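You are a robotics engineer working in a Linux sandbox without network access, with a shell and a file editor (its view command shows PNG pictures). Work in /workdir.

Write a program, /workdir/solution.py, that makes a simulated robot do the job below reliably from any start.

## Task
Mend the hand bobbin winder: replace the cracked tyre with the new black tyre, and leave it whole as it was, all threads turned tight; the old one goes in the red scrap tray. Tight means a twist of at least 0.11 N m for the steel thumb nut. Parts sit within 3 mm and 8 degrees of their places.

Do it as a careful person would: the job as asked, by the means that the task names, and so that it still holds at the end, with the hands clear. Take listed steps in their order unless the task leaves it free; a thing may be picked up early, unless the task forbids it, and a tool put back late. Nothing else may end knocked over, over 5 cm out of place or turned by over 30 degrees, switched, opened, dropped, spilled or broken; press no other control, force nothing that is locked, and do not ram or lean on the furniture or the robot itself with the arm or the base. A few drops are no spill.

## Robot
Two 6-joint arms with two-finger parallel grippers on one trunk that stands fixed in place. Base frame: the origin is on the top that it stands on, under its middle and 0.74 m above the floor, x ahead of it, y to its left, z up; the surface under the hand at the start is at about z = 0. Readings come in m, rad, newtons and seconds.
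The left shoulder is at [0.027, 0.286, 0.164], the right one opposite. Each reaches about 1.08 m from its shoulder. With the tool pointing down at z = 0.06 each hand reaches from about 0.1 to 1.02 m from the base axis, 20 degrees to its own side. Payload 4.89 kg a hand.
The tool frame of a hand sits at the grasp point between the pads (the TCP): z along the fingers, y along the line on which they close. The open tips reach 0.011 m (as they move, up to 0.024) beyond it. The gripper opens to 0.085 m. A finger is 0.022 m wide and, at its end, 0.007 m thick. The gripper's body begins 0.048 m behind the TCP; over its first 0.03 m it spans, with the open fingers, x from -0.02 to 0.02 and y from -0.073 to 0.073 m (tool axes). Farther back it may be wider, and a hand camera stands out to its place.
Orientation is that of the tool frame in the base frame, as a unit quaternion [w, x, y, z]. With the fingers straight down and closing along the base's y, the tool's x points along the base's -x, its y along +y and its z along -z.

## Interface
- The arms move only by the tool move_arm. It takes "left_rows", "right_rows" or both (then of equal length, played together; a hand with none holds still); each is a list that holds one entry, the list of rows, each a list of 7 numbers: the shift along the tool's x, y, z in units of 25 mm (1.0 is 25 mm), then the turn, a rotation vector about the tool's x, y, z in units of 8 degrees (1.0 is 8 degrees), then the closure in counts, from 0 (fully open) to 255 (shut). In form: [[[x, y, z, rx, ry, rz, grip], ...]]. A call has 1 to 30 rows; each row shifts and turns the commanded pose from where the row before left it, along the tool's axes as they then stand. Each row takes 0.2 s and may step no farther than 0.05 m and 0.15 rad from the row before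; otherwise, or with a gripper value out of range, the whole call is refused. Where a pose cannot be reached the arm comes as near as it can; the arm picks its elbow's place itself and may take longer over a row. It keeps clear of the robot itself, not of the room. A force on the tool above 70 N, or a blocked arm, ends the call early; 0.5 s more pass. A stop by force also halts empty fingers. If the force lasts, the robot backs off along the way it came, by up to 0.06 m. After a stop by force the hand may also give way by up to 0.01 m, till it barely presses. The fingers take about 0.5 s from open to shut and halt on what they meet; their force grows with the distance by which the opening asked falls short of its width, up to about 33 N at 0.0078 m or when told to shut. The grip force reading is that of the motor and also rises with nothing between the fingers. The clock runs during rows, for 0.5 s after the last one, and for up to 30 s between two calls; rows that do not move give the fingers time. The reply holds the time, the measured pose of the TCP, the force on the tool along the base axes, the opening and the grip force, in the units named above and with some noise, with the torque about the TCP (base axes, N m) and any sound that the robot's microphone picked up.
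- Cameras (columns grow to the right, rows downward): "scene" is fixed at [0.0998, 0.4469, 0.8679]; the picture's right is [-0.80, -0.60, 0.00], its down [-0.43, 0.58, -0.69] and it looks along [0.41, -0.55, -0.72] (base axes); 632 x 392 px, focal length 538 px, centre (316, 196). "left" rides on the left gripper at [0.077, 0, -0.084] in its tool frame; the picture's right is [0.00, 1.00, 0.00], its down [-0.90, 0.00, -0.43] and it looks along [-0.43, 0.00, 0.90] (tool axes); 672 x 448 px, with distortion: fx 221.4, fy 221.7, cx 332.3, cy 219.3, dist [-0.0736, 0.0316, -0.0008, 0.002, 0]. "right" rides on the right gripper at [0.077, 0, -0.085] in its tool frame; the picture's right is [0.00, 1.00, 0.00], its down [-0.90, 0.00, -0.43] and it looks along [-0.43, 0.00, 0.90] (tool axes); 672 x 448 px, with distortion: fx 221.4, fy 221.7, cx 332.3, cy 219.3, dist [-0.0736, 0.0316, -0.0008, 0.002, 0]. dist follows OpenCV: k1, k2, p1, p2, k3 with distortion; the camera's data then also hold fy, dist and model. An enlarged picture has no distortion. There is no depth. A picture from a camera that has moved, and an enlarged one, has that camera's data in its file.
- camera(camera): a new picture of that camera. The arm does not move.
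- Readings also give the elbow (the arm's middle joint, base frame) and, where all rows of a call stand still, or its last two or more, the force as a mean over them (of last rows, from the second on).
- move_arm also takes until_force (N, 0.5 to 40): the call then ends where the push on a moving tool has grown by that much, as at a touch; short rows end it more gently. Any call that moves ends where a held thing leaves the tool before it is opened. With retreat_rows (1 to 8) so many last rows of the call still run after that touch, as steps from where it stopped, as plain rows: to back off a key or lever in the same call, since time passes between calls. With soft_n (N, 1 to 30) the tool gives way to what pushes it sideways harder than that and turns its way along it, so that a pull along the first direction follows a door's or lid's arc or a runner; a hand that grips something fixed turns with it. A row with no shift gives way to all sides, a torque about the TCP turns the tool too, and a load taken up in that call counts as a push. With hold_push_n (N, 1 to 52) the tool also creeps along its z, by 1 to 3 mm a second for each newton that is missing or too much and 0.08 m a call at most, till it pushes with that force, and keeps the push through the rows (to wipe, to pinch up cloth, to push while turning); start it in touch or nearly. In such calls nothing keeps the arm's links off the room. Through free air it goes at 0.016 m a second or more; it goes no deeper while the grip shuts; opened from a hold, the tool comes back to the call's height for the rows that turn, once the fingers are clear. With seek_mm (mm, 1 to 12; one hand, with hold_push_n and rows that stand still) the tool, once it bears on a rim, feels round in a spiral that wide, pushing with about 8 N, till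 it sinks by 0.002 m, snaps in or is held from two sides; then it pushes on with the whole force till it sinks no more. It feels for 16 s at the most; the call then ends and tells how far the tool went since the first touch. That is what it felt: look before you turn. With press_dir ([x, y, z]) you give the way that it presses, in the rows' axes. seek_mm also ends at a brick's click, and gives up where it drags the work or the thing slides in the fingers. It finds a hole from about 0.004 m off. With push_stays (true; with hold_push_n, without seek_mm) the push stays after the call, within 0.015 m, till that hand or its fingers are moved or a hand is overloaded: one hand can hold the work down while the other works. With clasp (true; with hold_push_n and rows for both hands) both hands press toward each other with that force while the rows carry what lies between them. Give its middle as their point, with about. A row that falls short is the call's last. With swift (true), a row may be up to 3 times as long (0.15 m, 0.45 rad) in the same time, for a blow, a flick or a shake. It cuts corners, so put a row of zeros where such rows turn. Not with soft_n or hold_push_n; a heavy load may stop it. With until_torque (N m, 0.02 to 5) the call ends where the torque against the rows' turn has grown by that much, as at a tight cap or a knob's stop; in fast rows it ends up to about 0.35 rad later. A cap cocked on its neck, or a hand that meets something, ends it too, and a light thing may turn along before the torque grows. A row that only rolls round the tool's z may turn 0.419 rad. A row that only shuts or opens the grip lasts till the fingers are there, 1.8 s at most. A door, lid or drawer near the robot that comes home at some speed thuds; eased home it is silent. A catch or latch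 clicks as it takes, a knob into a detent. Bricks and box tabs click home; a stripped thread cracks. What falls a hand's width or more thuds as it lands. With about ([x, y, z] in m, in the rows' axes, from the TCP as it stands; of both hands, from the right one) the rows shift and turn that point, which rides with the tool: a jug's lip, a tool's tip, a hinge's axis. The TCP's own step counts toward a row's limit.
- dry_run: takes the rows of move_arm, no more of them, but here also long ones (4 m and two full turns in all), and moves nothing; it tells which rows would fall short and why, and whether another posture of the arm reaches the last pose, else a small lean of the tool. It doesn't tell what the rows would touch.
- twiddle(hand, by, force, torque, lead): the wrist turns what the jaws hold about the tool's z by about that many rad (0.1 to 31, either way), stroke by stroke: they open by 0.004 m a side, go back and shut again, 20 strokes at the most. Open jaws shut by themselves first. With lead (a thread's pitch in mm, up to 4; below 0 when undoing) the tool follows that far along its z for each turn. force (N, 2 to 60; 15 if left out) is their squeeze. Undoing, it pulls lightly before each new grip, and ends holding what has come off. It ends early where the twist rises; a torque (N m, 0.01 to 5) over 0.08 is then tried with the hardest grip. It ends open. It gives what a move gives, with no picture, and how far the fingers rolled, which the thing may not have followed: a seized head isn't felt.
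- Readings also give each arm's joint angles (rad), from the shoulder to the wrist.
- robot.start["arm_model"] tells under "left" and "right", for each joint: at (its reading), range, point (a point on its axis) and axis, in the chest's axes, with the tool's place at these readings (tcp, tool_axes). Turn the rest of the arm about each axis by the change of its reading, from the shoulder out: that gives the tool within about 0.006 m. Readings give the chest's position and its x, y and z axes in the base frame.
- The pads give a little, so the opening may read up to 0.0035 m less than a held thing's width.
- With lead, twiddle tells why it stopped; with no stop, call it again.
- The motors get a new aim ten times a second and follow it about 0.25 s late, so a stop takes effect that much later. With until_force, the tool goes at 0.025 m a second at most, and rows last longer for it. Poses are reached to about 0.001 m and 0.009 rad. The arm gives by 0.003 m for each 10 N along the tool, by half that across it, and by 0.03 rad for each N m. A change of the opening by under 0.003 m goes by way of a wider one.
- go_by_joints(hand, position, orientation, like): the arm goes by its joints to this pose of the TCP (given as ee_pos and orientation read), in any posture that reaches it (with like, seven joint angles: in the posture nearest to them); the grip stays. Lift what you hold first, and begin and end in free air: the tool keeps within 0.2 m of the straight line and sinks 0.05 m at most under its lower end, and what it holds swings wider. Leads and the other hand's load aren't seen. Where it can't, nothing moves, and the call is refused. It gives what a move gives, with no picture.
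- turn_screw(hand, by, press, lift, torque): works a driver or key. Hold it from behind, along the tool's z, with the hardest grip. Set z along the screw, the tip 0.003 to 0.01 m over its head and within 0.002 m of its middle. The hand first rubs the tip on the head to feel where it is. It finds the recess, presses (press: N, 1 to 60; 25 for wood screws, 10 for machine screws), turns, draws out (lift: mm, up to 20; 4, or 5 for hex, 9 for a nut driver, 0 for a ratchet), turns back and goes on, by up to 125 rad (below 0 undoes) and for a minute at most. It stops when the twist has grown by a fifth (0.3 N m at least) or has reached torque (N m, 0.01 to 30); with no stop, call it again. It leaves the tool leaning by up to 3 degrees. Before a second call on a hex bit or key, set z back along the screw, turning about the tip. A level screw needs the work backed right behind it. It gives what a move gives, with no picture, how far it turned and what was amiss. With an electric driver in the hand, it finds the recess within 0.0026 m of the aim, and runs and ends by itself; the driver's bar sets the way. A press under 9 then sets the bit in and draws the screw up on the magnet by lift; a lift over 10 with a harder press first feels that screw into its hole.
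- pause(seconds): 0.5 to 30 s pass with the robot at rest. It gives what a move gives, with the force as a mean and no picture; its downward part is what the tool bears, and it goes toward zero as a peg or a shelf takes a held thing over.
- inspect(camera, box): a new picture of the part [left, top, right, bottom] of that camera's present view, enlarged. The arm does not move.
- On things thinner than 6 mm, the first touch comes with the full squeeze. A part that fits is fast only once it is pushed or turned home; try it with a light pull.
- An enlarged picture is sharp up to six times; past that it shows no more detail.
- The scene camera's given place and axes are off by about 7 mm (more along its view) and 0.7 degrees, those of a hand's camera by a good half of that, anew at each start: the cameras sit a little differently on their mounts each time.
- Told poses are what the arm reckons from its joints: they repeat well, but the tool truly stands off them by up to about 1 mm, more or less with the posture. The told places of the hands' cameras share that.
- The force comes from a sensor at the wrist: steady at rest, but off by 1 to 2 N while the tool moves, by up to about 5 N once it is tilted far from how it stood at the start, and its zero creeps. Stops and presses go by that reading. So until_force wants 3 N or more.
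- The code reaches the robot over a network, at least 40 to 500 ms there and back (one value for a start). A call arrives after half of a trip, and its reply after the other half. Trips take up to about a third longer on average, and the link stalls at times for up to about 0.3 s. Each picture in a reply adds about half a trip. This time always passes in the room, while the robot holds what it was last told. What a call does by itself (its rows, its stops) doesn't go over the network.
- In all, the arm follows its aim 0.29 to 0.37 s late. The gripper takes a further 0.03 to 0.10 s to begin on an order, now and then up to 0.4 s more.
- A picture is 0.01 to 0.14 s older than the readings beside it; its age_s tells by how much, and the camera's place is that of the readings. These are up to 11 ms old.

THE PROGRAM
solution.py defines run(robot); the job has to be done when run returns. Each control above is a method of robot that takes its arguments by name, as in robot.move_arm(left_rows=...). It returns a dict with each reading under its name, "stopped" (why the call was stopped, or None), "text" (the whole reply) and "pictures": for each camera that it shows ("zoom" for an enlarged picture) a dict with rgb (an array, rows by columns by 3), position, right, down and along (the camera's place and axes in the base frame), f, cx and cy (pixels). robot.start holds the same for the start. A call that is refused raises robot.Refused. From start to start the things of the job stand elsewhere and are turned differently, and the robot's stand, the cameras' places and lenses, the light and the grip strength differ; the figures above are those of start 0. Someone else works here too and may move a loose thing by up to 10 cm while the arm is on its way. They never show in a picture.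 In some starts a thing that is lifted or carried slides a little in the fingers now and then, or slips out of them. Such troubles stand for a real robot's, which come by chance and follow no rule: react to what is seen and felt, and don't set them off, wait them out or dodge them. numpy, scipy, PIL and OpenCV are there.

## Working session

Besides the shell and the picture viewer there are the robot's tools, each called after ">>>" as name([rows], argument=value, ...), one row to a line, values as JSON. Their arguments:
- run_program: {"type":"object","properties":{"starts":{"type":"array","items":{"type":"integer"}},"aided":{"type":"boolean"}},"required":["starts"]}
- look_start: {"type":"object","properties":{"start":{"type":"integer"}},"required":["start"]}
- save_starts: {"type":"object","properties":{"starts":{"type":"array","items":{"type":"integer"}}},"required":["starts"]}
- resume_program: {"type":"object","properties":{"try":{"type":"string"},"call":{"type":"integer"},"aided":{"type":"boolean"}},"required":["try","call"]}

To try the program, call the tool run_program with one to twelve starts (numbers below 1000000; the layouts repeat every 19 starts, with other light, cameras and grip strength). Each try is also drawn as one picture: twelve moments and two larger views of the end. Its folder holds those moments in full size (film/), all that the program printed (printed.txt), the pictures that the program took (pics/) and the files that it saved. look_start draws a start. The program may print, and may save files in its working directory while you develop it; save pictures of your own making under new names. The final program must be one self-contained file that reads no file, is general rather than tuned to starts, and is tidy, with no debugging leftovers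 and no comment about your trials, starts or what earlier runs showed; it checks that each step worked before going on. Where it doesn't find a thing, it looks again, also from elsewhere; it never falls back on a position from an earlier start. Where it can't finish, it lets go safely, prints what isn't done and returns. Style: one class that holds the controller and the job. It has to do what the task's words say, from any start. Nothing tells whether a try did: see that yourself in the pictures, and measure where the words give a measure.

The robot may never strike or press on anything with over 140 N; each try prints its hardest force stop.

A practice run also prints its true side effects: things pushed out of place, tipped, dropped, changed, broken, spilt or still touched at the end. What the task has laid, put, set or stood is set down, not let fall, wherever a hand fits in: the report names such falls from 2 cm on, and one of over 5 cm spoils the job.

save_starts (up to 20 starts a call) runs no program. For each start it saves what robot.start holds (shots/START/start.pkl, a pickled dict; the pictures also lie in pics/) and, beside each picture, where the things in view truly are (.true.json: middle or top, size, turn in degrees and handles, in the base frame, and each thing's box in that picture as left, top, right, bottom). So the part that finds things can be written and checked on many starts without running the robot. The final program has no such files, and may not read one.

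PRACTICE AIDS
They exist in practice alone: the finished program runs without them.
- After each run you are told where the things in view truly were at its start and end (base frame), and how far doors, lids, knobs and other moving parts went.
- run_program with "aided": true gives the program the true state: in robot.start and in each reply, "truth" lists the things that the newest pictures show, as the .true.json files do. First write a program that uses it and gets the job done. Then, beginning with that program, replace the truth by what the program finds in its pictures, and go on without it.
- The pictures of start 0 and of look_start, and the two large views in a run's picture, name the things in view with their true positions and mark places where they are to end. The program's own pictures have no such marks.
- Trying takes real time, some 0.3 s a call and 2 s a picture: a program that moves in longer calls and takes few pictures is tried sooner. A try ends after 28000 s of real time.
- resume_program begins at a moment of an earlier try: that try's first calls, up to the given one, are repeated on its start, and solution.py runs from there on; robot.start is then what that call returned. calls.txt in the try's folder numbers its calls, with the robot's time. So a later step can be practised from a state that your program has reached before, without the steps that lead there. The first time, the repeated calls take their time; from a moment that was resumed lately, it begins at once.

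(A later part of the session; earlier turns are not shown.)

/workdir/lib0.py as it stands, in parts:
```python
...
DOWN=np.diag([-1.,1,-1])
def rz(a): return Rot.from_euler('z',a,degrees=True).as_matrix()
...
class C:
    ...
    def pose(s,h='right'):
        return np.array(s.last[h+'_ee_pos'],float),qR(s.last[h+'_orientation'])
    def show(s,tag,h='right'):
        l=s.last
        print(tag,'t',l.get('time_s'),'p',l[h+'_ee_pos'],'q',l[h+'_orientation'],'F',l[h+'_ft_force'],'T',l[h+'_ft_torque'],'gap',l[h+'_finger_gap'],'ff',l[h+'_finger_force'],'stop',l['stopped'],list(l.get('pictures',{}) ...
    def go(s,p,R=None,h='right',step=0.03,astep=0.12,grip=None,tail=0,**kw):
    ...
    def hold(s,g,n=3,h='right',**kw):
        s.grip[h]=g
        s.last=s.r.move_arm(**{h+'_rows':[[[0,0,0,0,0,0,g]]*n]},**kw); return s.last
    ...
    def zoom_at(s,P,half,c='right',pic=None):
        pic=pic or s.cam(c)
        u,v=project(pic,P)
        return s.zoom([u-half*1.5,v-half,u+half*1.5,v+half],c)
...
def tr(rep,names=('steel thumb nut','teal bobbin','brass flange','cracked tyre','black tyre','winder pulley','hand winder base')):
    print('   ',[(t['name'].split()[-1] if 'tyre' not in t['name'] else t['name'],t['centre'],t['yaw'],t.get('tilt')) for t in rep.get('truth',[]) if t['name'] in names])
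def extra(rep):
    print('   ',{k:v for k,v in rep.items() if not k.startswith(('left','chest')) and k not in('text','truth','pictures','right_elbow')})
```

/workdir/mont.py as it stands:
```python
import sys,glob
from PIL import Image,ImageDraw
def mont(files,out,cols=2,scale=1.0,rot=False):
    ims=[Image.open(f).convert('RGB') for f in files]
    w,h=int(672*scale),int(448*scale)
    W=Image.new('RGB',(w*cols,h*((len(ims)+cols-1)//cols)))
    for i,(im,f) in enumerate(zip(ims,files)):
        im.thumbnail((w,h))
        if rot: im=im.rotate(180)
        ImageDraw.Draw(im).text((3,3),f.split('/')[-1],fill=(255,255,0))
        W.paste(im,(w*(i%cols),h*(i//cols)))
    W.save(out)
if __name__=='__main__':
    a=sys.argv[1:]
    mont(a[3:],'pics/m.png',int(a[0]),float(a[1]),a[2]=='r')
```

View /workdir/pics/m1.png

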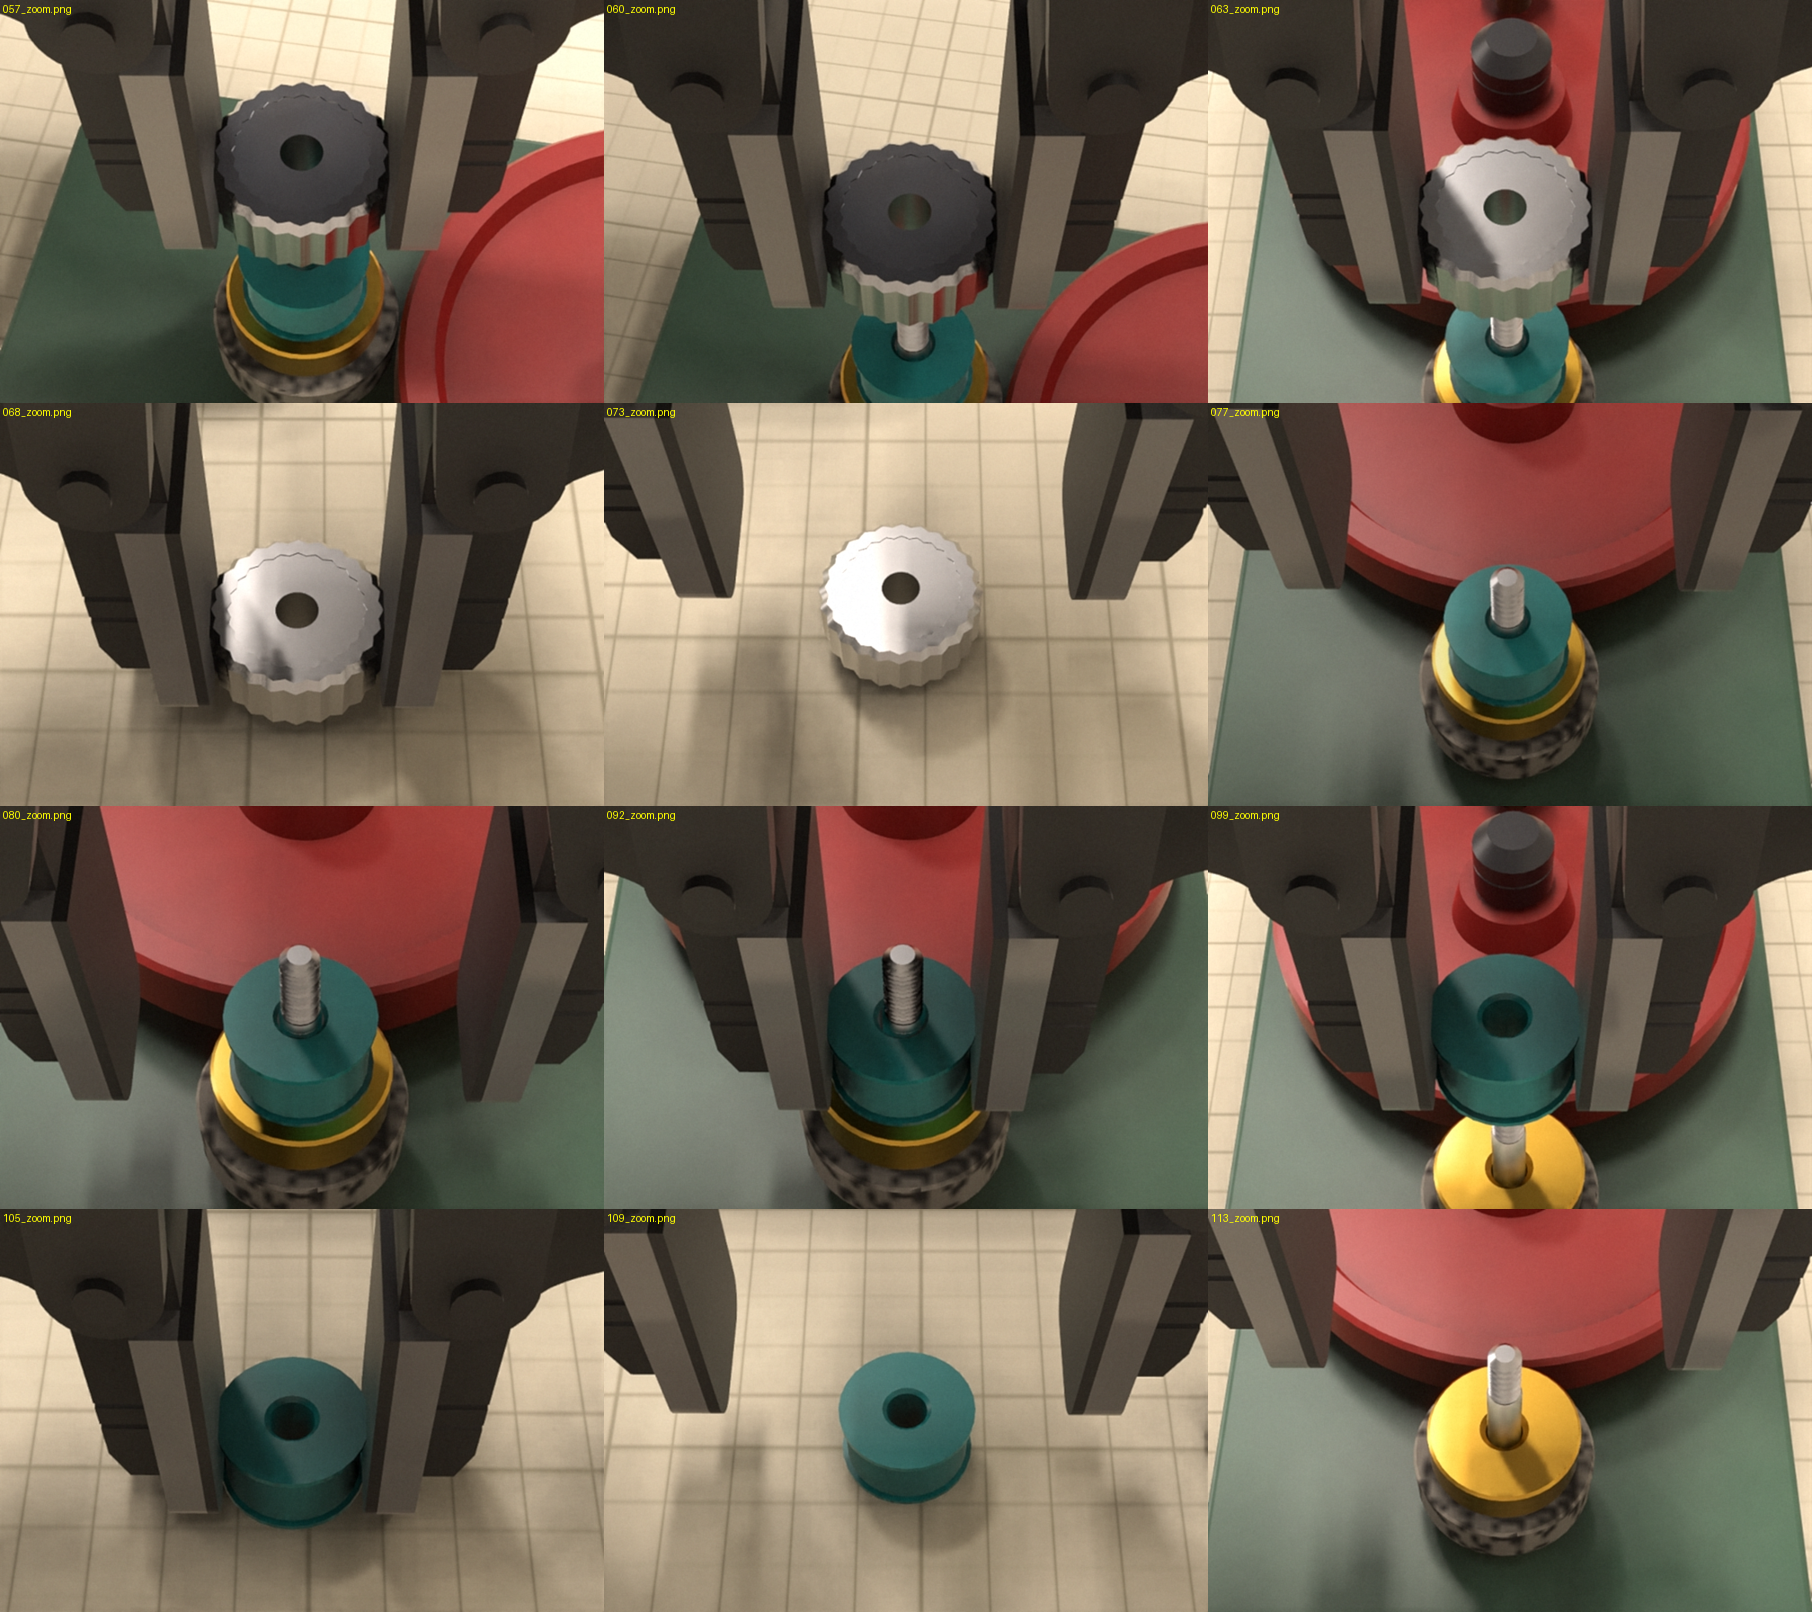

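View /workdir/pics/m.png

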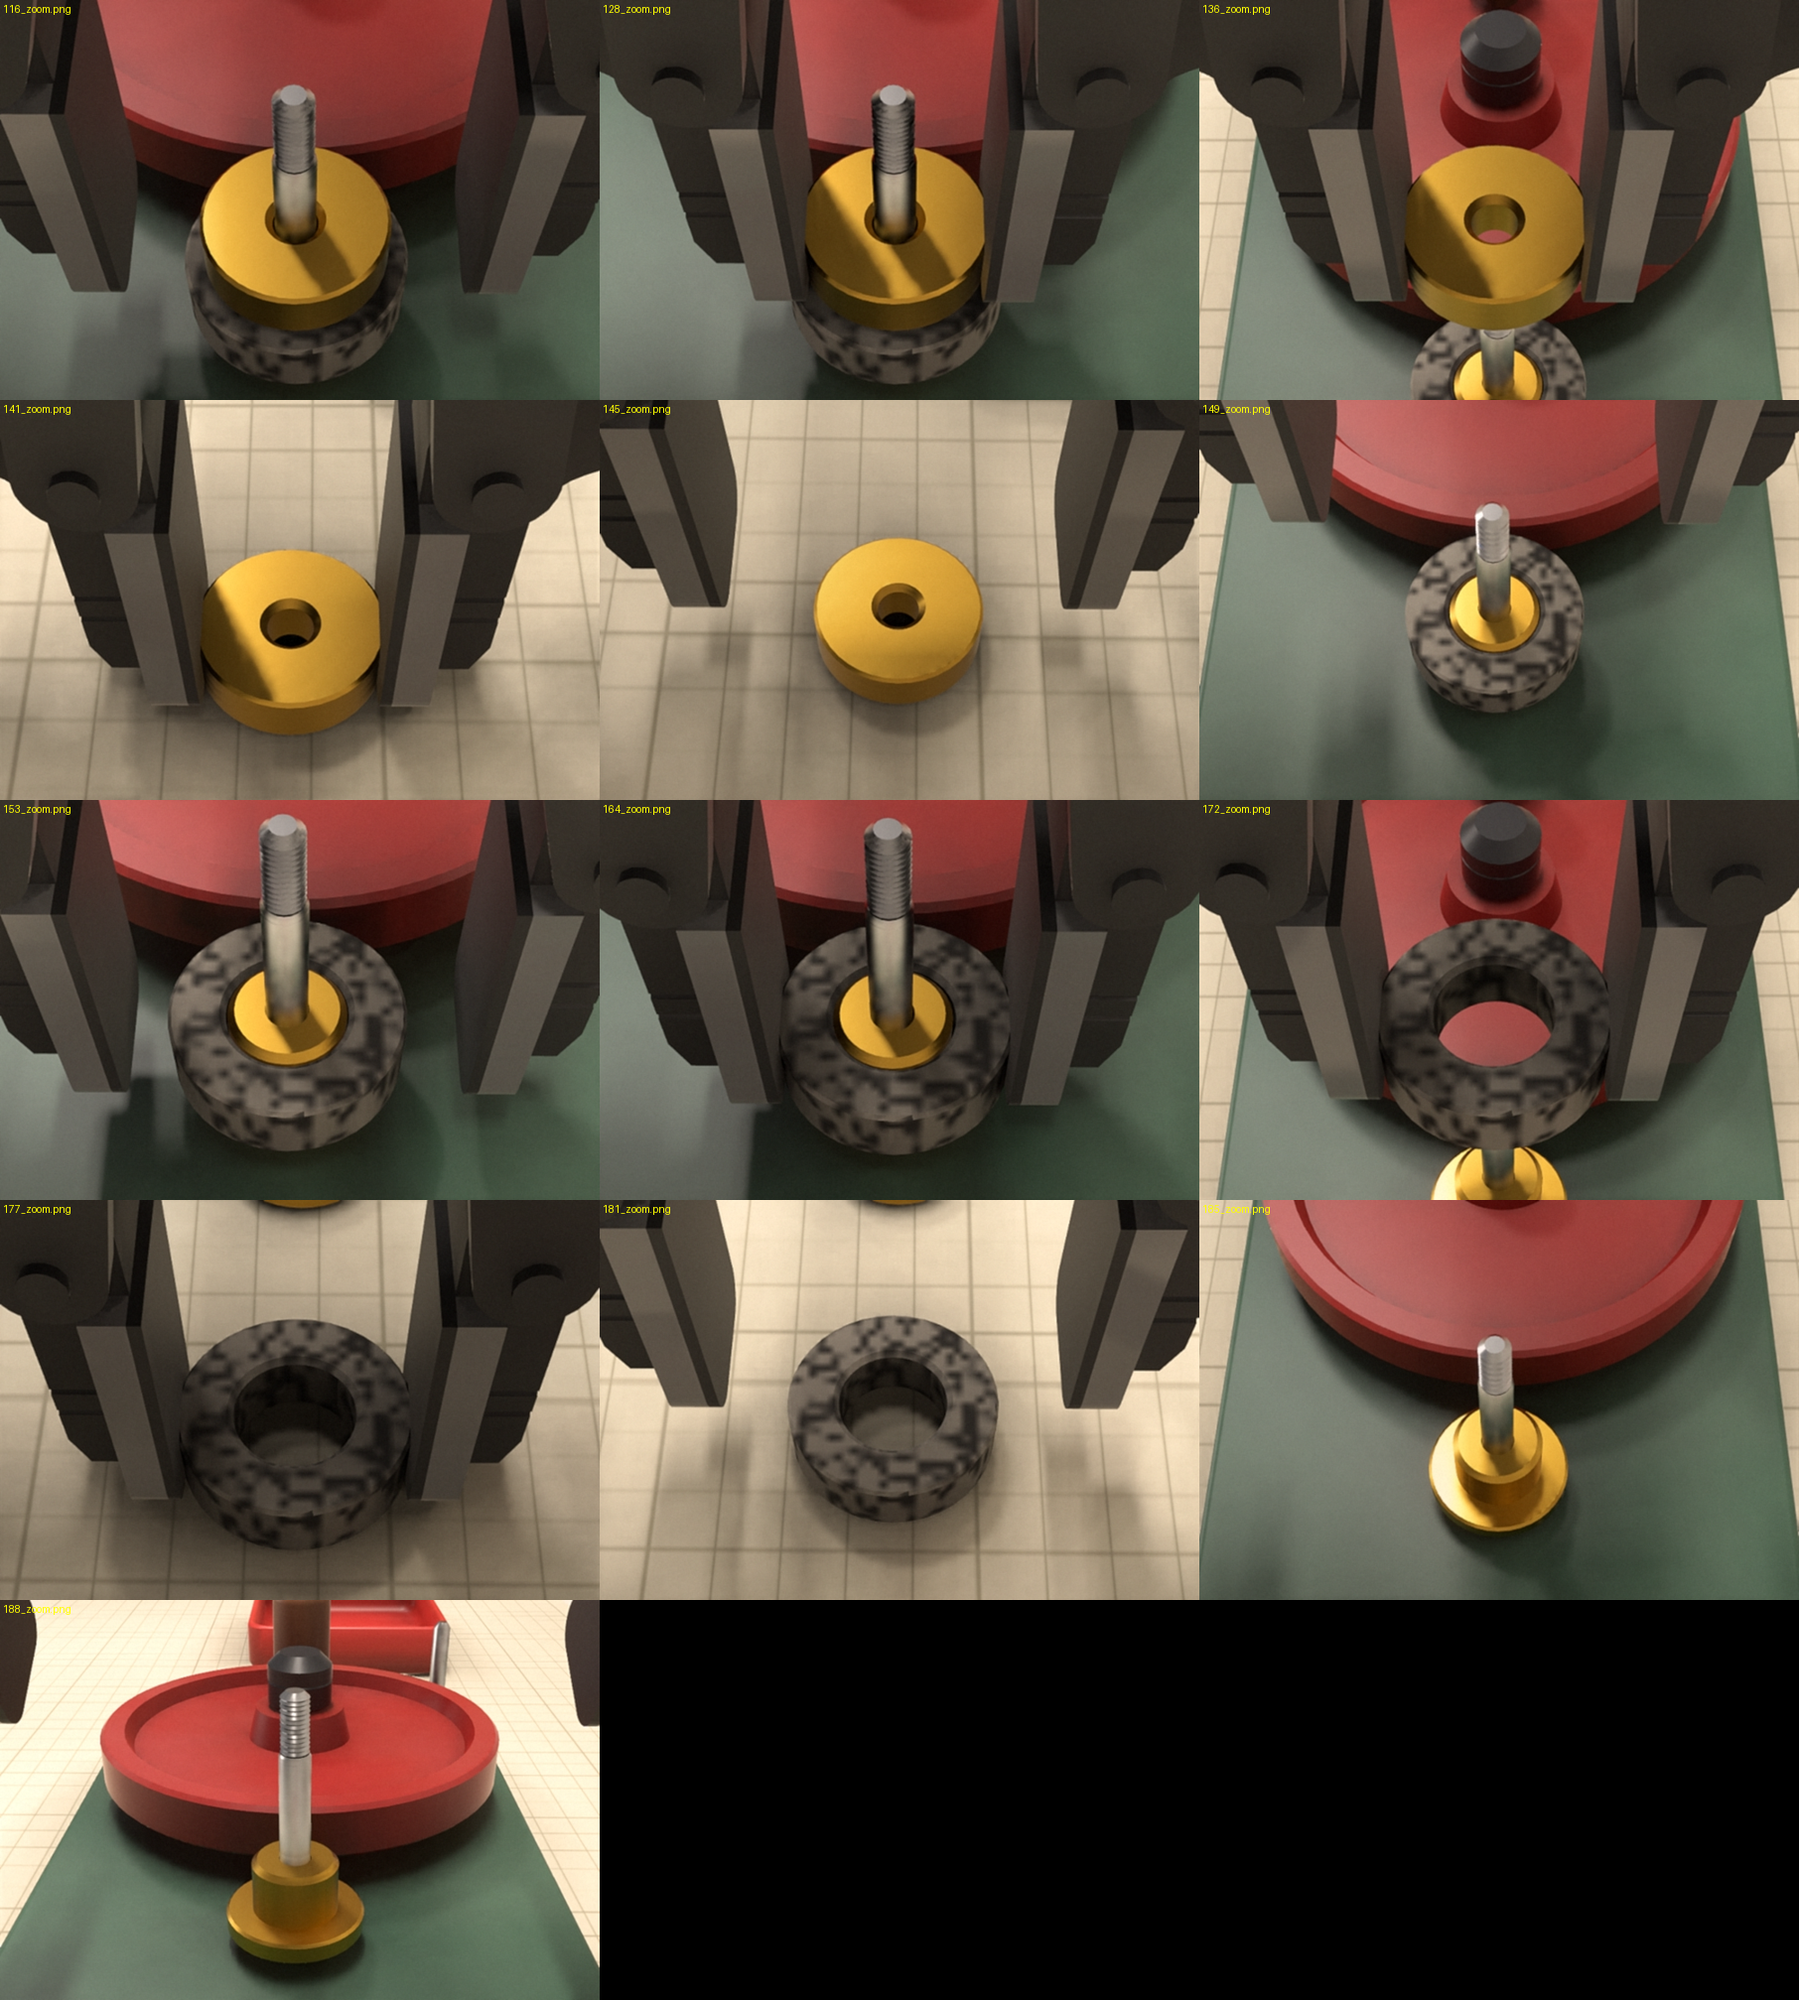

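```bash
cd /workdir; tail -3 runs/005_start0/calls.txt; cat > exp5.py <<'E'
R9=rz(90)@DOWN
def snap(c,P,half=45):
    r=c.r.camera(camera='right'); tr(r)
    c.zoom_at(P,half,pic=r['pictures']['right'])
def tip(c):
    p,R=c.pose(); return p+R[:,2]*0.018
def rel(c,d,n=1,tail=0,**kw):
    g=c.grip['right']
    c.last=c.r.move_arm(right_rows=[[[d[0]/25/n,d[1]/25/n,d[2]/25/n,0,0,0,g]]*n+[[0,0,0,0,0,0,g]]*tail],**kw)
def run(robot):
    c=C(robot); c.grip['right']=120
    S=np.array([0.373,-0.0366])
    c.go([*S,0.12],R9); c.show('0')
    for i in range(5):
        rel(c,[0,0,-10],2); c.show('up'); rel(c,[0,0,10],2); c.show('dn')
    for i in range(6):
        rel(c,[0.2,0,0]); c.show('x+.2')
    for i in range(4):
        rel(c,[0,0,1],until_force=5); c.show('z+1')
    def pick(xy,z):
        c.go([*xy,0.115],R9,grip=120); c.go([*xy,z],R9,tail=1); c.hold(255,n=1); c.show('picked'); c.go([*xy,0.115],R9); c.go([*S,0.115],R9,tail=1); c.show('over'); snap(c,tip(c))
    for name,xy,z,zz in (('tyre',[0.356,-0.264],0.0345,0.060),('flange',[0.3103,-0.1494],0.0345,0.071),('bobbin',[0.3703,-0.15],0.0355,0.080)):
        pick(xy,z)
        c.go([*S,zz-0.003],R9,step=0.003,until_force=5); c.show(name); snap(c,tip(c))
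        c.hold(120); c.go([*S,0.115],R9); snap(c,[*S,zz-0.015])
    pick([0.4293,-0.1493],0.0435)
    c.go([*S,0.115],rz(185)@DOWN); c.go([*S,0.115],rz(185)@DOWN); c.show('turned')
    c.go([*S,0.095],step=0.002,until_force=4); c.show('nut'); snap(c,tip(c))
E
cat lib0.py exp5.py > solution.py
```

```text
165 391.4 s move_arm
166 391.6 s camera
167 391.8 s inspect
```

>>> resume_program(try="runs/005_start0", call=167, aided=true)

```text
start 0: the program ran to its end; ended at 482 s after 75 calls; force stops 0; side effects: bw nut is still touched; picture: runs/006_start0/film.png
truly, at the start (base frame, m): drive wheel middle [0.373, 0.03, 0.054], turned -90.0 degrees; black tyre middle [0.356, -0.264, 0.014], turned -54.0 degrees; brass flange middle [0.373, -0.036, 0.05], turned -90.0 degrees; teal bobbin middle [0.373, -0.036, 0.059], turned -90.0 degrees; axle cap middle [0.373, 0.03, 0.058], turned -90.0 degrees; steel thumb nut middle [0.373, -0.036, 0.073], turned -90.0 degrees; cracked tyre middle [0.373, -0.037, 0.04], turned -90.0 degrees; scrap top [0.393, 0.24, 0.013], turned -90.0 degrees; hand winder leaflet middle [0.641, 0.0, 0.133], turned -90.0 degrees; red scrap tray middle [0.393, 0.24, 0.02], turned -90.0 degrees; pink baby t-shirt middle [0.427, -0.497, 0.033], its own corners (two of the hem, then the upper outer ends) [[0.461, -0.473, 0.007], [0.477, -0.539, 0.002], [0.463, -0.559, 0.001], [0.359, -0.442, 0.001]], the middle of its top edge [0.447, -0.535, 0.041], 21% lying open; hand winder base middle [0.373, 0.0, 0.043], turned -90.0 degrees; cream project board middle [0.373, 0.0, 0.005], turned -90.0 degrees
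truly, at the end (base frame, m): drive wheel middle [0.373, 0.03, 0.054], turned -90.0 degrees; black tyre middle [0.372, -0.037, 0.04], turned -55.0 degrees; brass flange middle [0.373, -0.036, 0.05], turned -91.0 degrees; teal bobbin middle [0.372, -0.037, 0.059], turned -90.0 degrees; axle cap middle [0.373, 0.03, 0.058], turned -90.0 degrees; steel thumb nut middle [0.372, -0.037, 0.078], turned 5.0 degrees; cracked tyre middle [0.31, -0.21, 0.014], turned -90.0 degrees; scrap top [0.393, 0.24, 0.013], turned -90.0 degrees; hand winder base middle [0.373, 0.0, 0.043], turned -90.0 degrees; cream project board middle [0.373, 0.0, 0.005], turned -90.0 degrees; hand winder leaflet middle [0.641, 0.0, 0.133], turned -90.0 degrees; red scrap tray middle [0.393, 0.24, 0.02], turned -90.0 degrees; yellow baby t-shirt middle [0.426, 0.504, 0.032], its own corners (two of the hem, then the upper outer ends) [[0.479, 0.538, 0.002], [0.443, 0.513, 0.002], [0.351, 0.553, 0.006], [0.472, 0.414, 0.001]], the middle of its top edge [0.35, 0.456, 0.008], 24% lying open
7, -0.5] T [0.09, 0.01, 0.01] gap 0.0203 ff 32.7 stop None []
    [('black tyre', [0.373, -0.037, 0.04], -55.0, 0), ('flange', [0.373, -0.036, 0.05], -91.0, 0), ('bobbin', [0.372, -0.035, 0.094], -90.0, 0), ('nut', [0.429, -0.149, 0.016], -90.0, 0), ('cracked tyre', [0.31, -0.21, 0.014], -90.0, 0), ('base', [0.373, 0.0, 0.043], -90.0, 0)]
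bobbin t 462.8 p [0.3728, -0.037, 0.0799] q [0.0, -0.706, 0.708, -0.001] F [0.3, -0.5, 0.6] T [0.06, 0.05, 0.0] gap 0.0203 ff 32.9 stop stopped in row 13 (right hand): the force on the tool changed by as much as was asked; the commanded pose now lies on the row's line, as far along as the tool got []
    [('black tyre', [0.373, -0.037, 0.04], -55.0, 0), ('flange', [0.373, -0.036, 0.05], -91.0, 0), ('bobbin', [0.372, -0.037, 0.059], -90.0, 0), ('nut', [0.429, -0.149, 0.016], -90.0, 0), ('cracked tyre', [0.31, -0.21, 0.014], -90.0, 0), ('base', [0.373, 0.0, 0.043], -90.0, 0)]
    [('black tyre', [0.373, -0.037, 0.04], -55.0, 0), ('flange', [0.373, -0.036, 0.05], -91.0, 0), ('bobbin', [0.372, -0.037, 0.059], -90.0, 0), ('nut', [0.429, -0.149, 0.016], -90.0, 0), ('cracked tyre', [0.31, -0.21, 0.014], -90.0, 0), ('base', [0.373, 0.0, 0.043], -90.0, 0)]
picked t 471.2 p [0.43, -0.1497, 0.044] q [-0.002, -0.706, 0.708, -0.001] F [0.3, 0.0, 0.0] T [0.01, 0.07, 0.01] gap 0.0239 ff 33.4 stop None []
over t 474.7 p [0.372, -0.037, 0.1152] q [-0.002, 0.708, -0.706, -0.001] F [0.7, -0.7, -0.6] T [0.09, 0.13, -0.03] gap 0.0239 ff 32.7 stop None []
    [('black tyre', [0.373, -0.037, 0.04], -55.0, 0), ('flange', [0.373, -0.036, 0.05], -91.0, 0), ('bobbin', [0.372, -0.037, 0.059], -90.0, 0), ('nut', [0.372, -0.036, 0.088], -90.0, 0), ('cracked tyre', [0.31, -0.21, 0.014], -90.0, 0), ('base', [0.373, 0.0, 0.043], -90.0, 0)]
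turned t 479.7 p [0.3738, -0.0366, 0.115] q [-0.001, 0.999, 0.042, 0.001] F [-0.3, -0.8, -0.8] T [0.11, -0.03, -0.03] gap 0.0239 ff 32.0 stop None []
nut t 481.9 p [0.373, -0.0369, 0.106] q [-0.001, 0.999, 0.042, 0.001] F [0.2, -0.4, 0.4] T [-0.03, 0.05, -0.04] gap 0.0239 ff 32.4 stop stopped in row 7 (right hand): the force on the tool changed by as much as was asked; the commanded pose now lies on the row's line, as far along as the tool got []
    [('black tyre', [0.372, -0.037, 0.04], -55.0, 0), ('flange', [0.373, -0.036, 0.05], -91.0, 0), ('bobbin', [0.372, -0.037, 0.059], -90.0, 0), ('nut', [0.372, -0.037, 0.078], 5.0, 0), ('cracked tyre', [0.31, -0.21, 0.014], -90.0, 0), ('base', [0.373, 0.0, 0.043], -90.0, 0)]
```

```bash
cd /workdir; cat runs/006_start0/printed.txt | cut -c1-230;  python3 mont.py 3 0.9 r $(ls runs/006_start0/pics/*zoom.png | head -12); tail -2 runs/006_start0/calls.txt
```

```text
0 t 393.8 p [0.3727, -0.0365, 0.1206] q [-0.002, 0.708, -0.707, -0.003] F [-0.1, -0.8, 0.0] T [0.08, -0.02, -0.03] gap 0.0452 ff 0.0 stop None []
up t 395.1 p [0.3724, -0.0365, 0.1302] q [-0.002, 0.708, -0.707, -0.003] F [0.3, -0.1, -0.4] T [-0.01, 0.06, 0.0] gap 0.0452 ff 0.0 stop None []
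dn t 396.3 p [0.3725, -0.0366, 0.1204] q [-0.002, 0.708, -0.707, -0.003] F [-0.1, -0.2, 0.2] T [-0.02, -0.01, 0.01] gap 0.0452 ff 0.0 stop None []
up t 397.5 p [0.3724, -0.0365, 0.1304] q [-0.002, 0.708, -0.707, -0.003] F [0.0, -0.2, -0.8] T [0.0, 0.03, -0.02] gap 0.0452 ff 0.0 stop None []
dn t 398.8 p [0.3725, -0.0365, 0.1205] q [-0.002, 0.708, -0.707, -0.003] F [0.1, -0.3, 0.3] T [0.03, 0.03, 0.0] gap 0.0452 ff 0.0 stop None []
up t 400.0 p [0.3724, -0.0365, 0.13] q [-0.002, 0.708, -0.707, -0.003] F [0.4, -0.5, -0.6] T [0.06, 0.06, 0.0] gap 0.0452 ff 0.1 stop None []
dn t 401.2 p [0.3724, -0.0366, 0.1203] q [-0.002, 0.708, -0.707, -0.003] F [0.3, -0.6, 0.1] T [0.07, 0.06, 0.0] gap 0.0452 ff 0.1 stop None []
up t 402.4 p [0.3724, -0.0367, 0.1302] q [-0.002, 0.708, -0.707, -0.003] F [0.0, -0.4, -0.7] T [0.05, 0.0, 0.0] gap 0.0452 ff 0.2 stop None []
dn t 403.6 p [0.3723, -0.0365, 0.1203] q [-0.002, 0.708, -0.707, -0.003] F [0.1, -0.2, -0.2] T [0.02, 0.01, 0.0] gap 0.0452 ff 0.0 stop None []
up t 404.8 p [0.3729, -0.036, 0.1304] q [-0.002, 0.708, -0.707, -0.003] F [0.2, -0.1, -0.5] T [-0.02, 0.02, -0.03] gap 0.0452 ff 0.1 stop None []
dn t 406.1 p [0.3728, -0.036, 0.1204] q [-0.002, 0.708, -0.707, -0.003] F [0.0, 0.0, 0.1] T [-0.02, 0.02, 0.01] gap 0.0452 ff 0.0 stop None []
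x+.2 t 407.1 p [0.3727, -0.036, 0.1204] q [-0.002, 0.708, -0.707, -0.003] F [0.0, -0.4, 0.2] T [0.02, 0.02, 0.01] gap 0.0452 ff 0.0 stop None []
x+.2 t 408.1 p [0.3727, -0.036, 0.1204] q [-0.002, 0.708, -0.707, -0.003] F [0.1, -0.3, 0.0] T [0.02, 0.03, 0.01] gap 0.0452 ff 0.1 stop None []
x+.2 t 409.1 p [0.3727, -0.0371, 0.1207] q [-0.002, 0.708, -0.707, -0.003] F [0.3, -0.2, 0.0] T [-0.01, 0.04, 0.01] gap 0.0452 ff 0.0 stop None []
x+.2 t 410.2 p [0.3726, -0.0371, 0.1206] q [-0.002, 0.708, -0.707, -0.003] F [0.2, -0.1, -0.5] T [-0.01, 0.04, 0.02] gap 0.0452 ff 0.1 stop None []
x+.2 t 411.2 p [0.3726, -0.0371, 0.1206] q [-0.002, 0.708, -0.707, -0.003] F [0.1, -0.6, -0.5] T [0.05, 0.03, 0.02] gap 0.0452 ff 0.0 stop None []
x+.2 t 412.2 p [0.3726, -0.0371, 0.1206] q [-0.002, 0.708, -0.707, -0.003] F [0.0, -0.1, -0.4] T [-0.01, 0.01, 0.02] gap 0.0452 ff 0.1 stop None []
z+1 t 413.2 p [0.3732, -0.038, 0.1196] q [-0.002, 0.708, -0.707, -0.003] F [-0.2, -0.3, -0.5] T [0.02, -0.02, 0.02] gap 0.0452 ff 0.0 stop None []
z+1 t 414.3 p [0.3732, -0.0379, 0.1185] q [-0.002, 0.708, -0.707, -0.003] F [0.2, -0.2, -0.4] T [0.0, 0.01, 0.01] gap 0.0452 ff 0.0 stop None []
z+1 t 415.3 p [0.3732, -0.0378, 0.1174] q [-0.002, 0.708, -0.707, -0.003] F [0.5, 0.0, -0.4] T [-0.02, 0.07, 0.0] gap 0.0452 ff 0.0 stop None []
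z+1 t 416.3 p [0.3731, -0.0378, 0.1163] q [-0.002, 0.708, -0.707, -0.003] F [0.6, -0.1, -0.5] T [0.0, 0.08, 0.01] gap 0.0452 ff 0.1 stop None []
picked t 422.3 p [0.3563, -0.2643, 0.0347] q [-0.001, -0.707, 0.708, -0.003] F [0.5, -0.1, -0.3] T [0.01, 0.07, -0.01] gap 0.032 ff 32.6 stop None []
over t 426.3 p [0.3722, -0.0359, 0.1147] q [-0.001, -0.706, 0.708, 0.002] F [-0.1, -1.1, -0.2] T [0.15, -0.02, -0.03] gap 0.032 ff 32.4 stop None []
    [('pulley', [0.373, -0.037, 0.038], -89.0, 0), ('black tyre', [0.372, -0.035, 0.094], -54.0, 1), ('flange', [0.31, -0.149, 0.013], -90.0, 0), ('bobbin', [0.37, -0.15, 0.015], -90.0, 0), ('nut', [0.429, -0.149, 0.016], -90.0, 0
tyre t 430.9 p [0.373, -0.0365, 0.0693] q [0.001, 0.709, -0.705, -0.003] F [0.3, -0.7, -0.6] T [0.1, 0.05, -0.01] gap 0.032 ff 32.7 stop stopped in row 18 (right hand): the force on the tool changed by as much as was asked; the co
    [('pulley', [0.373, -0.037, 0.038], -89.0, 0), ('black tyre', [0.373, -0.036, 0.049], -54.0, 2), ('flange', [0.31, -0.149, 0.013], -90.0, 0), ('bobbin', [0.37, -0.15, 0.015], -90.0, 0), ('nut', [0.429, -0.149, 0.016], -90.0, 0
    [('pulley', [0.373, -0.037, 0.038], -89.0, 0), ('black tyre', [0.373, -0.037, 0.04], -55.0, 0), ('flange', [0.31, -0.149, 0.013], -90.0, 0), ('bobbin', [0.37, -0.15, 0.015], -90.0, 0), ('nut', [0.429, -0.149, 0.016], -90.0, 0)
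picked t 439.4 p [0.3104, -0.1498, 0.035] q [-0.002, 0.71, -0.705, 0.001] F [0.2, -0.2, 0.2] T [0.0, 0.05, -0.02] gap 0.0248 ff 32.7 stop None []
over t 442.9 p [0.3731, -0.0363, 0.1151] q [0.0, -0.706, 0.708, 0.001] F [0.0, -0.5, -1.0] T [0.05, -0.01, 0.0] gap 0.0248 ff 32.6 stop None []
    [('pulley', [0.373, -0.037, 0.038], -89.0, 0), ('black tyre', [0.373, -0.037, 0.04], -55.0, 0), ('flange', [0.373, -0.036, 0.093], -91.0, 0), ('bobbin', [0.37, -0.15, 0.015], -90.0, 0), ('nut', [0.429, -0.149, 0.016], -90.0, 0
flange t 447.4 p [0.3734, -0.037, 0.0713] q [0.0, -0.706, 0.708, 0.001] F [0.4, -0.6, 0.3] T [0.04, 0.09, 0.0] gap 0.0248 ff 33.2 stop stopped in row 16 (right hand): the force on the tool changed by as much as was asked; the comm
    [('pulley', [0.373, -0.037, 0.038], -89.0, 0), ('black tyre', [0.373, -0.037, 0.04], -55.0, 0), ('flange', [0.373, -0.036, 0.05], -91.0, 0), ('bobbin', [0.37, -0.15, 0.015], -90.0, 0), ('nut', [0.429, -0.149, 0.016], -90.0, 0)
    [('black tyre', [0.373, -0.037, 0.04], -55.0, 0), ('flange', [0.373, -0.036, 0.05], -91.0, 0), ('bobbin', [0.37, -0.15, 0.015], -90.0, 0), ('nut', [0.429, -0.149, 0.016], -90.0, 0), ('cracked tyre', [0.31, -0.21, 0.014], -90.0
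picked t 455.7 p [0.3706, -0.1504, 0.0354] q [0.001, -0.706, 0.708, -0.002] F [0.4, -0.2, 0.3] T [-0.01, 0.1, 0.01] gap 0.0203 ff 33.4 stop None []
over t 458.9 p [0.3728, -0.0358, 0.115] q [0.0, 0.709, -0.705, 0.001] F [0.0, -0.7, -0.5] T [0.09, 0.01, 0.01] gap 0.0203 ff 32.7 stop None []
    [('black tyre', [0.373, -0.037, 0.04], -55.0, 0), ('flange', [0.373, -0.036, 0.05], -91.0, 0), ('bobbin', [0.372, -0.035, 0.094], -90.0, 0), ('nut', [0.429, -0.149, 0.016], -90.0, 0), ('cracked tyre', [0.31, -0.21, 0.014], -90
bobbin t 462.8 p [0.3728, -0.037, 0.0799] q [0.0, -0.706, 0.708, -0.001] F [0.3, -0.5, 0.6] T [0.06, 0.05, 0.0] gap 0.0203 ff 32.9 stop stopped in row 13 (right hand): the force on the tool changed by as much as was asked; the com
    [('black tyre', [0.373, -0.037, 0.04], -55.0, 0), ('flange', [0.373, -0.036, 0.05], -91.0, 0), ('bobbin', [0.372, -0.037, 0.059], -90.0, 0), ('nut', [0.429, -0.149, 0.016], -90.0, 0), ('cracked tyre', [0.31, -0.21, 0.014], -90
    [('black tyre', [0.373, -0.037, 0.04], -55.0, 0), ('flange', [0.373, -0.036, 0.05], -91.0, 0), ('bobbin', [0.372, -0.037, 0.059], -90.0, 0), ('nut', [0.429, -0.149, 0.016], -90.0, 0), ('cracked tyre', [0.31, -0.21, 0.014], -90
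picked t 471.2 p [0.43, -0.1497, 0.044] q [-0.002, -0.706, 0.708, -0.001] F [0.3, 0.0, 0.0] T [0.01, 0.07, 0.01] gap 0.0239 ff 33.4 stop None []
over t 474.7 p [0.372, -0.037, 0.1152] q [-0.002, 0.708, -0.706, -0.001] F [0.7, -0.7, -0.6] T [0.09, 0.13, -0.03] gap 0.0239 ff 32.7 stop None []
    [('black tyre', [0.373, -0.037, 0.04], -55.0, 0), ('flange', [0.373, -0.036, 0.05], -91.0, 0), ('bobbin', [0.372, -0.037, 0.059], -90.0, 0), ('nut', [0.372, -0.036, 0.088], -90.0, 0), ('cracked tyre', [0.31, -0.21, 0.014], -90
turned t 479.7 p [0.3738, -0.0366, 0.115] q [-0.001, 0.999, 0.042, 0.001] F [-0.3, -0.8, -0.8] T [0.11, -0.03, -0.03] gap 0.0239 ff 32.0 stop None []
nut t 481.9 p [0.373, -0.0369, 0.106] q [-0.001, 0.999, 0.042, 0.001] F [0.2, -0.4, 0.4] T [-0.03, 0.05, -0.04] gap 0.0239 ff 32.4 stop stopped in row 7 (right hand): the force on the tool changed by as much as was asked; the comm
    [('black tyre', [0.372, -0.037, 0.04], -55.0, 0), ('flange', [0.373, -0.036, 0.05], -91.0, 0), ('bobbin', [0.372, -0.037, 0.059], -90.0, 0), ('nut', [0.372, -0.037, 0.078], 5.0, 0), ('cracked tyre', [0.31, -0.21, 0.014], -90.0
241 482.0 s camera
242 482.2 s inspect
```

View /workdir/pics/m.png

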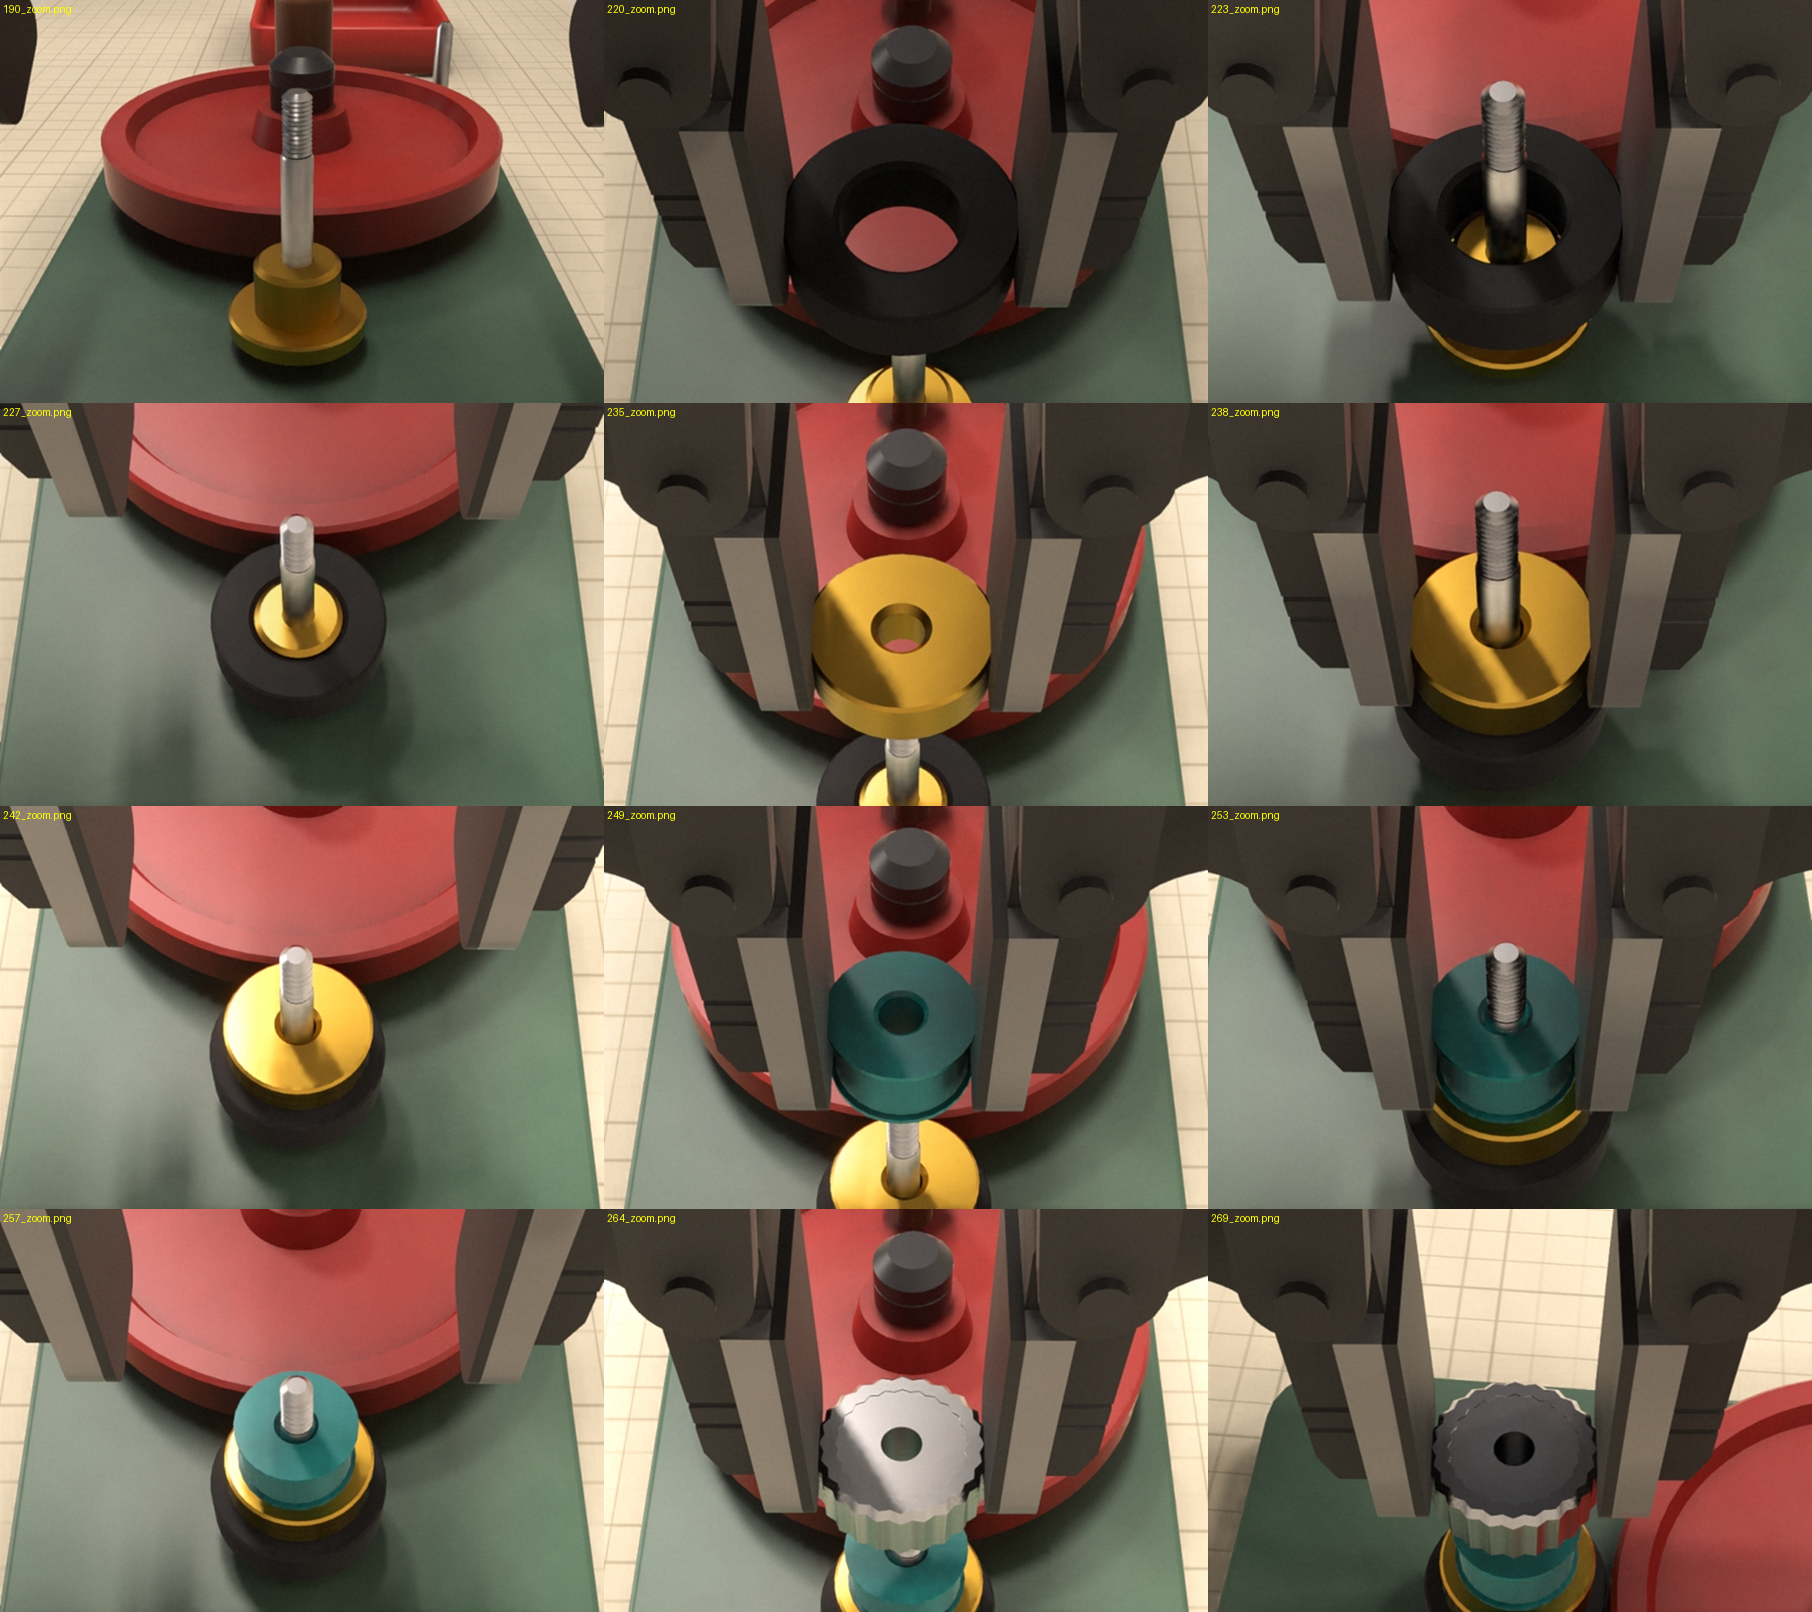

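```bash
cd /workdir; cat > exp6.py <<'E'
R9=rz(90)@DOWN
def snap(c,P,half=45):
    r=c.r.camera(camera='right'); tr(r)
    c.zoom_at(P,half,pic=r['pictures']['right'])
def tip(c):
    p,R=c.pose(); return p+R[:,2]*0.018
def run(robot):
    c=C(robot); c.grip['right']=255
    S=np.array([0.373,-0.0366])
    c.hold(150); c.go([*S,0.099],tail=1); snap(c,tip(c))
    for i in range(6):
        c.last=robot.twiddle(hand='right',by=31,force=30,lead=0.8,torque=0.16); extra(c.last)
        tr(robot.camera(camera='right'))
        if c.last['stopped']: break
    snap(c,tip(c))
    c.hold(255,n=1); c.show('grip')
    c.last=robot.pause(seconds=1); c.show('p')
    for i in range(12):
        c.last=robot.move_arm(right_rows=[[[0,0,0,0,0,0.1,255],[0,0,0,0,0,0,255],[0,0,0,0,0,0,255]]]); c.show('tw'); print(c.last['right_joint angles'][-1], [k for k in c.last if 'sound' in k or 'hear' in k])
    print(c.last['text'])
    tr(robot.camera(camera='right'))
E
cat lib0.py exp6.py > solution.py
```

```text
(no output)
```

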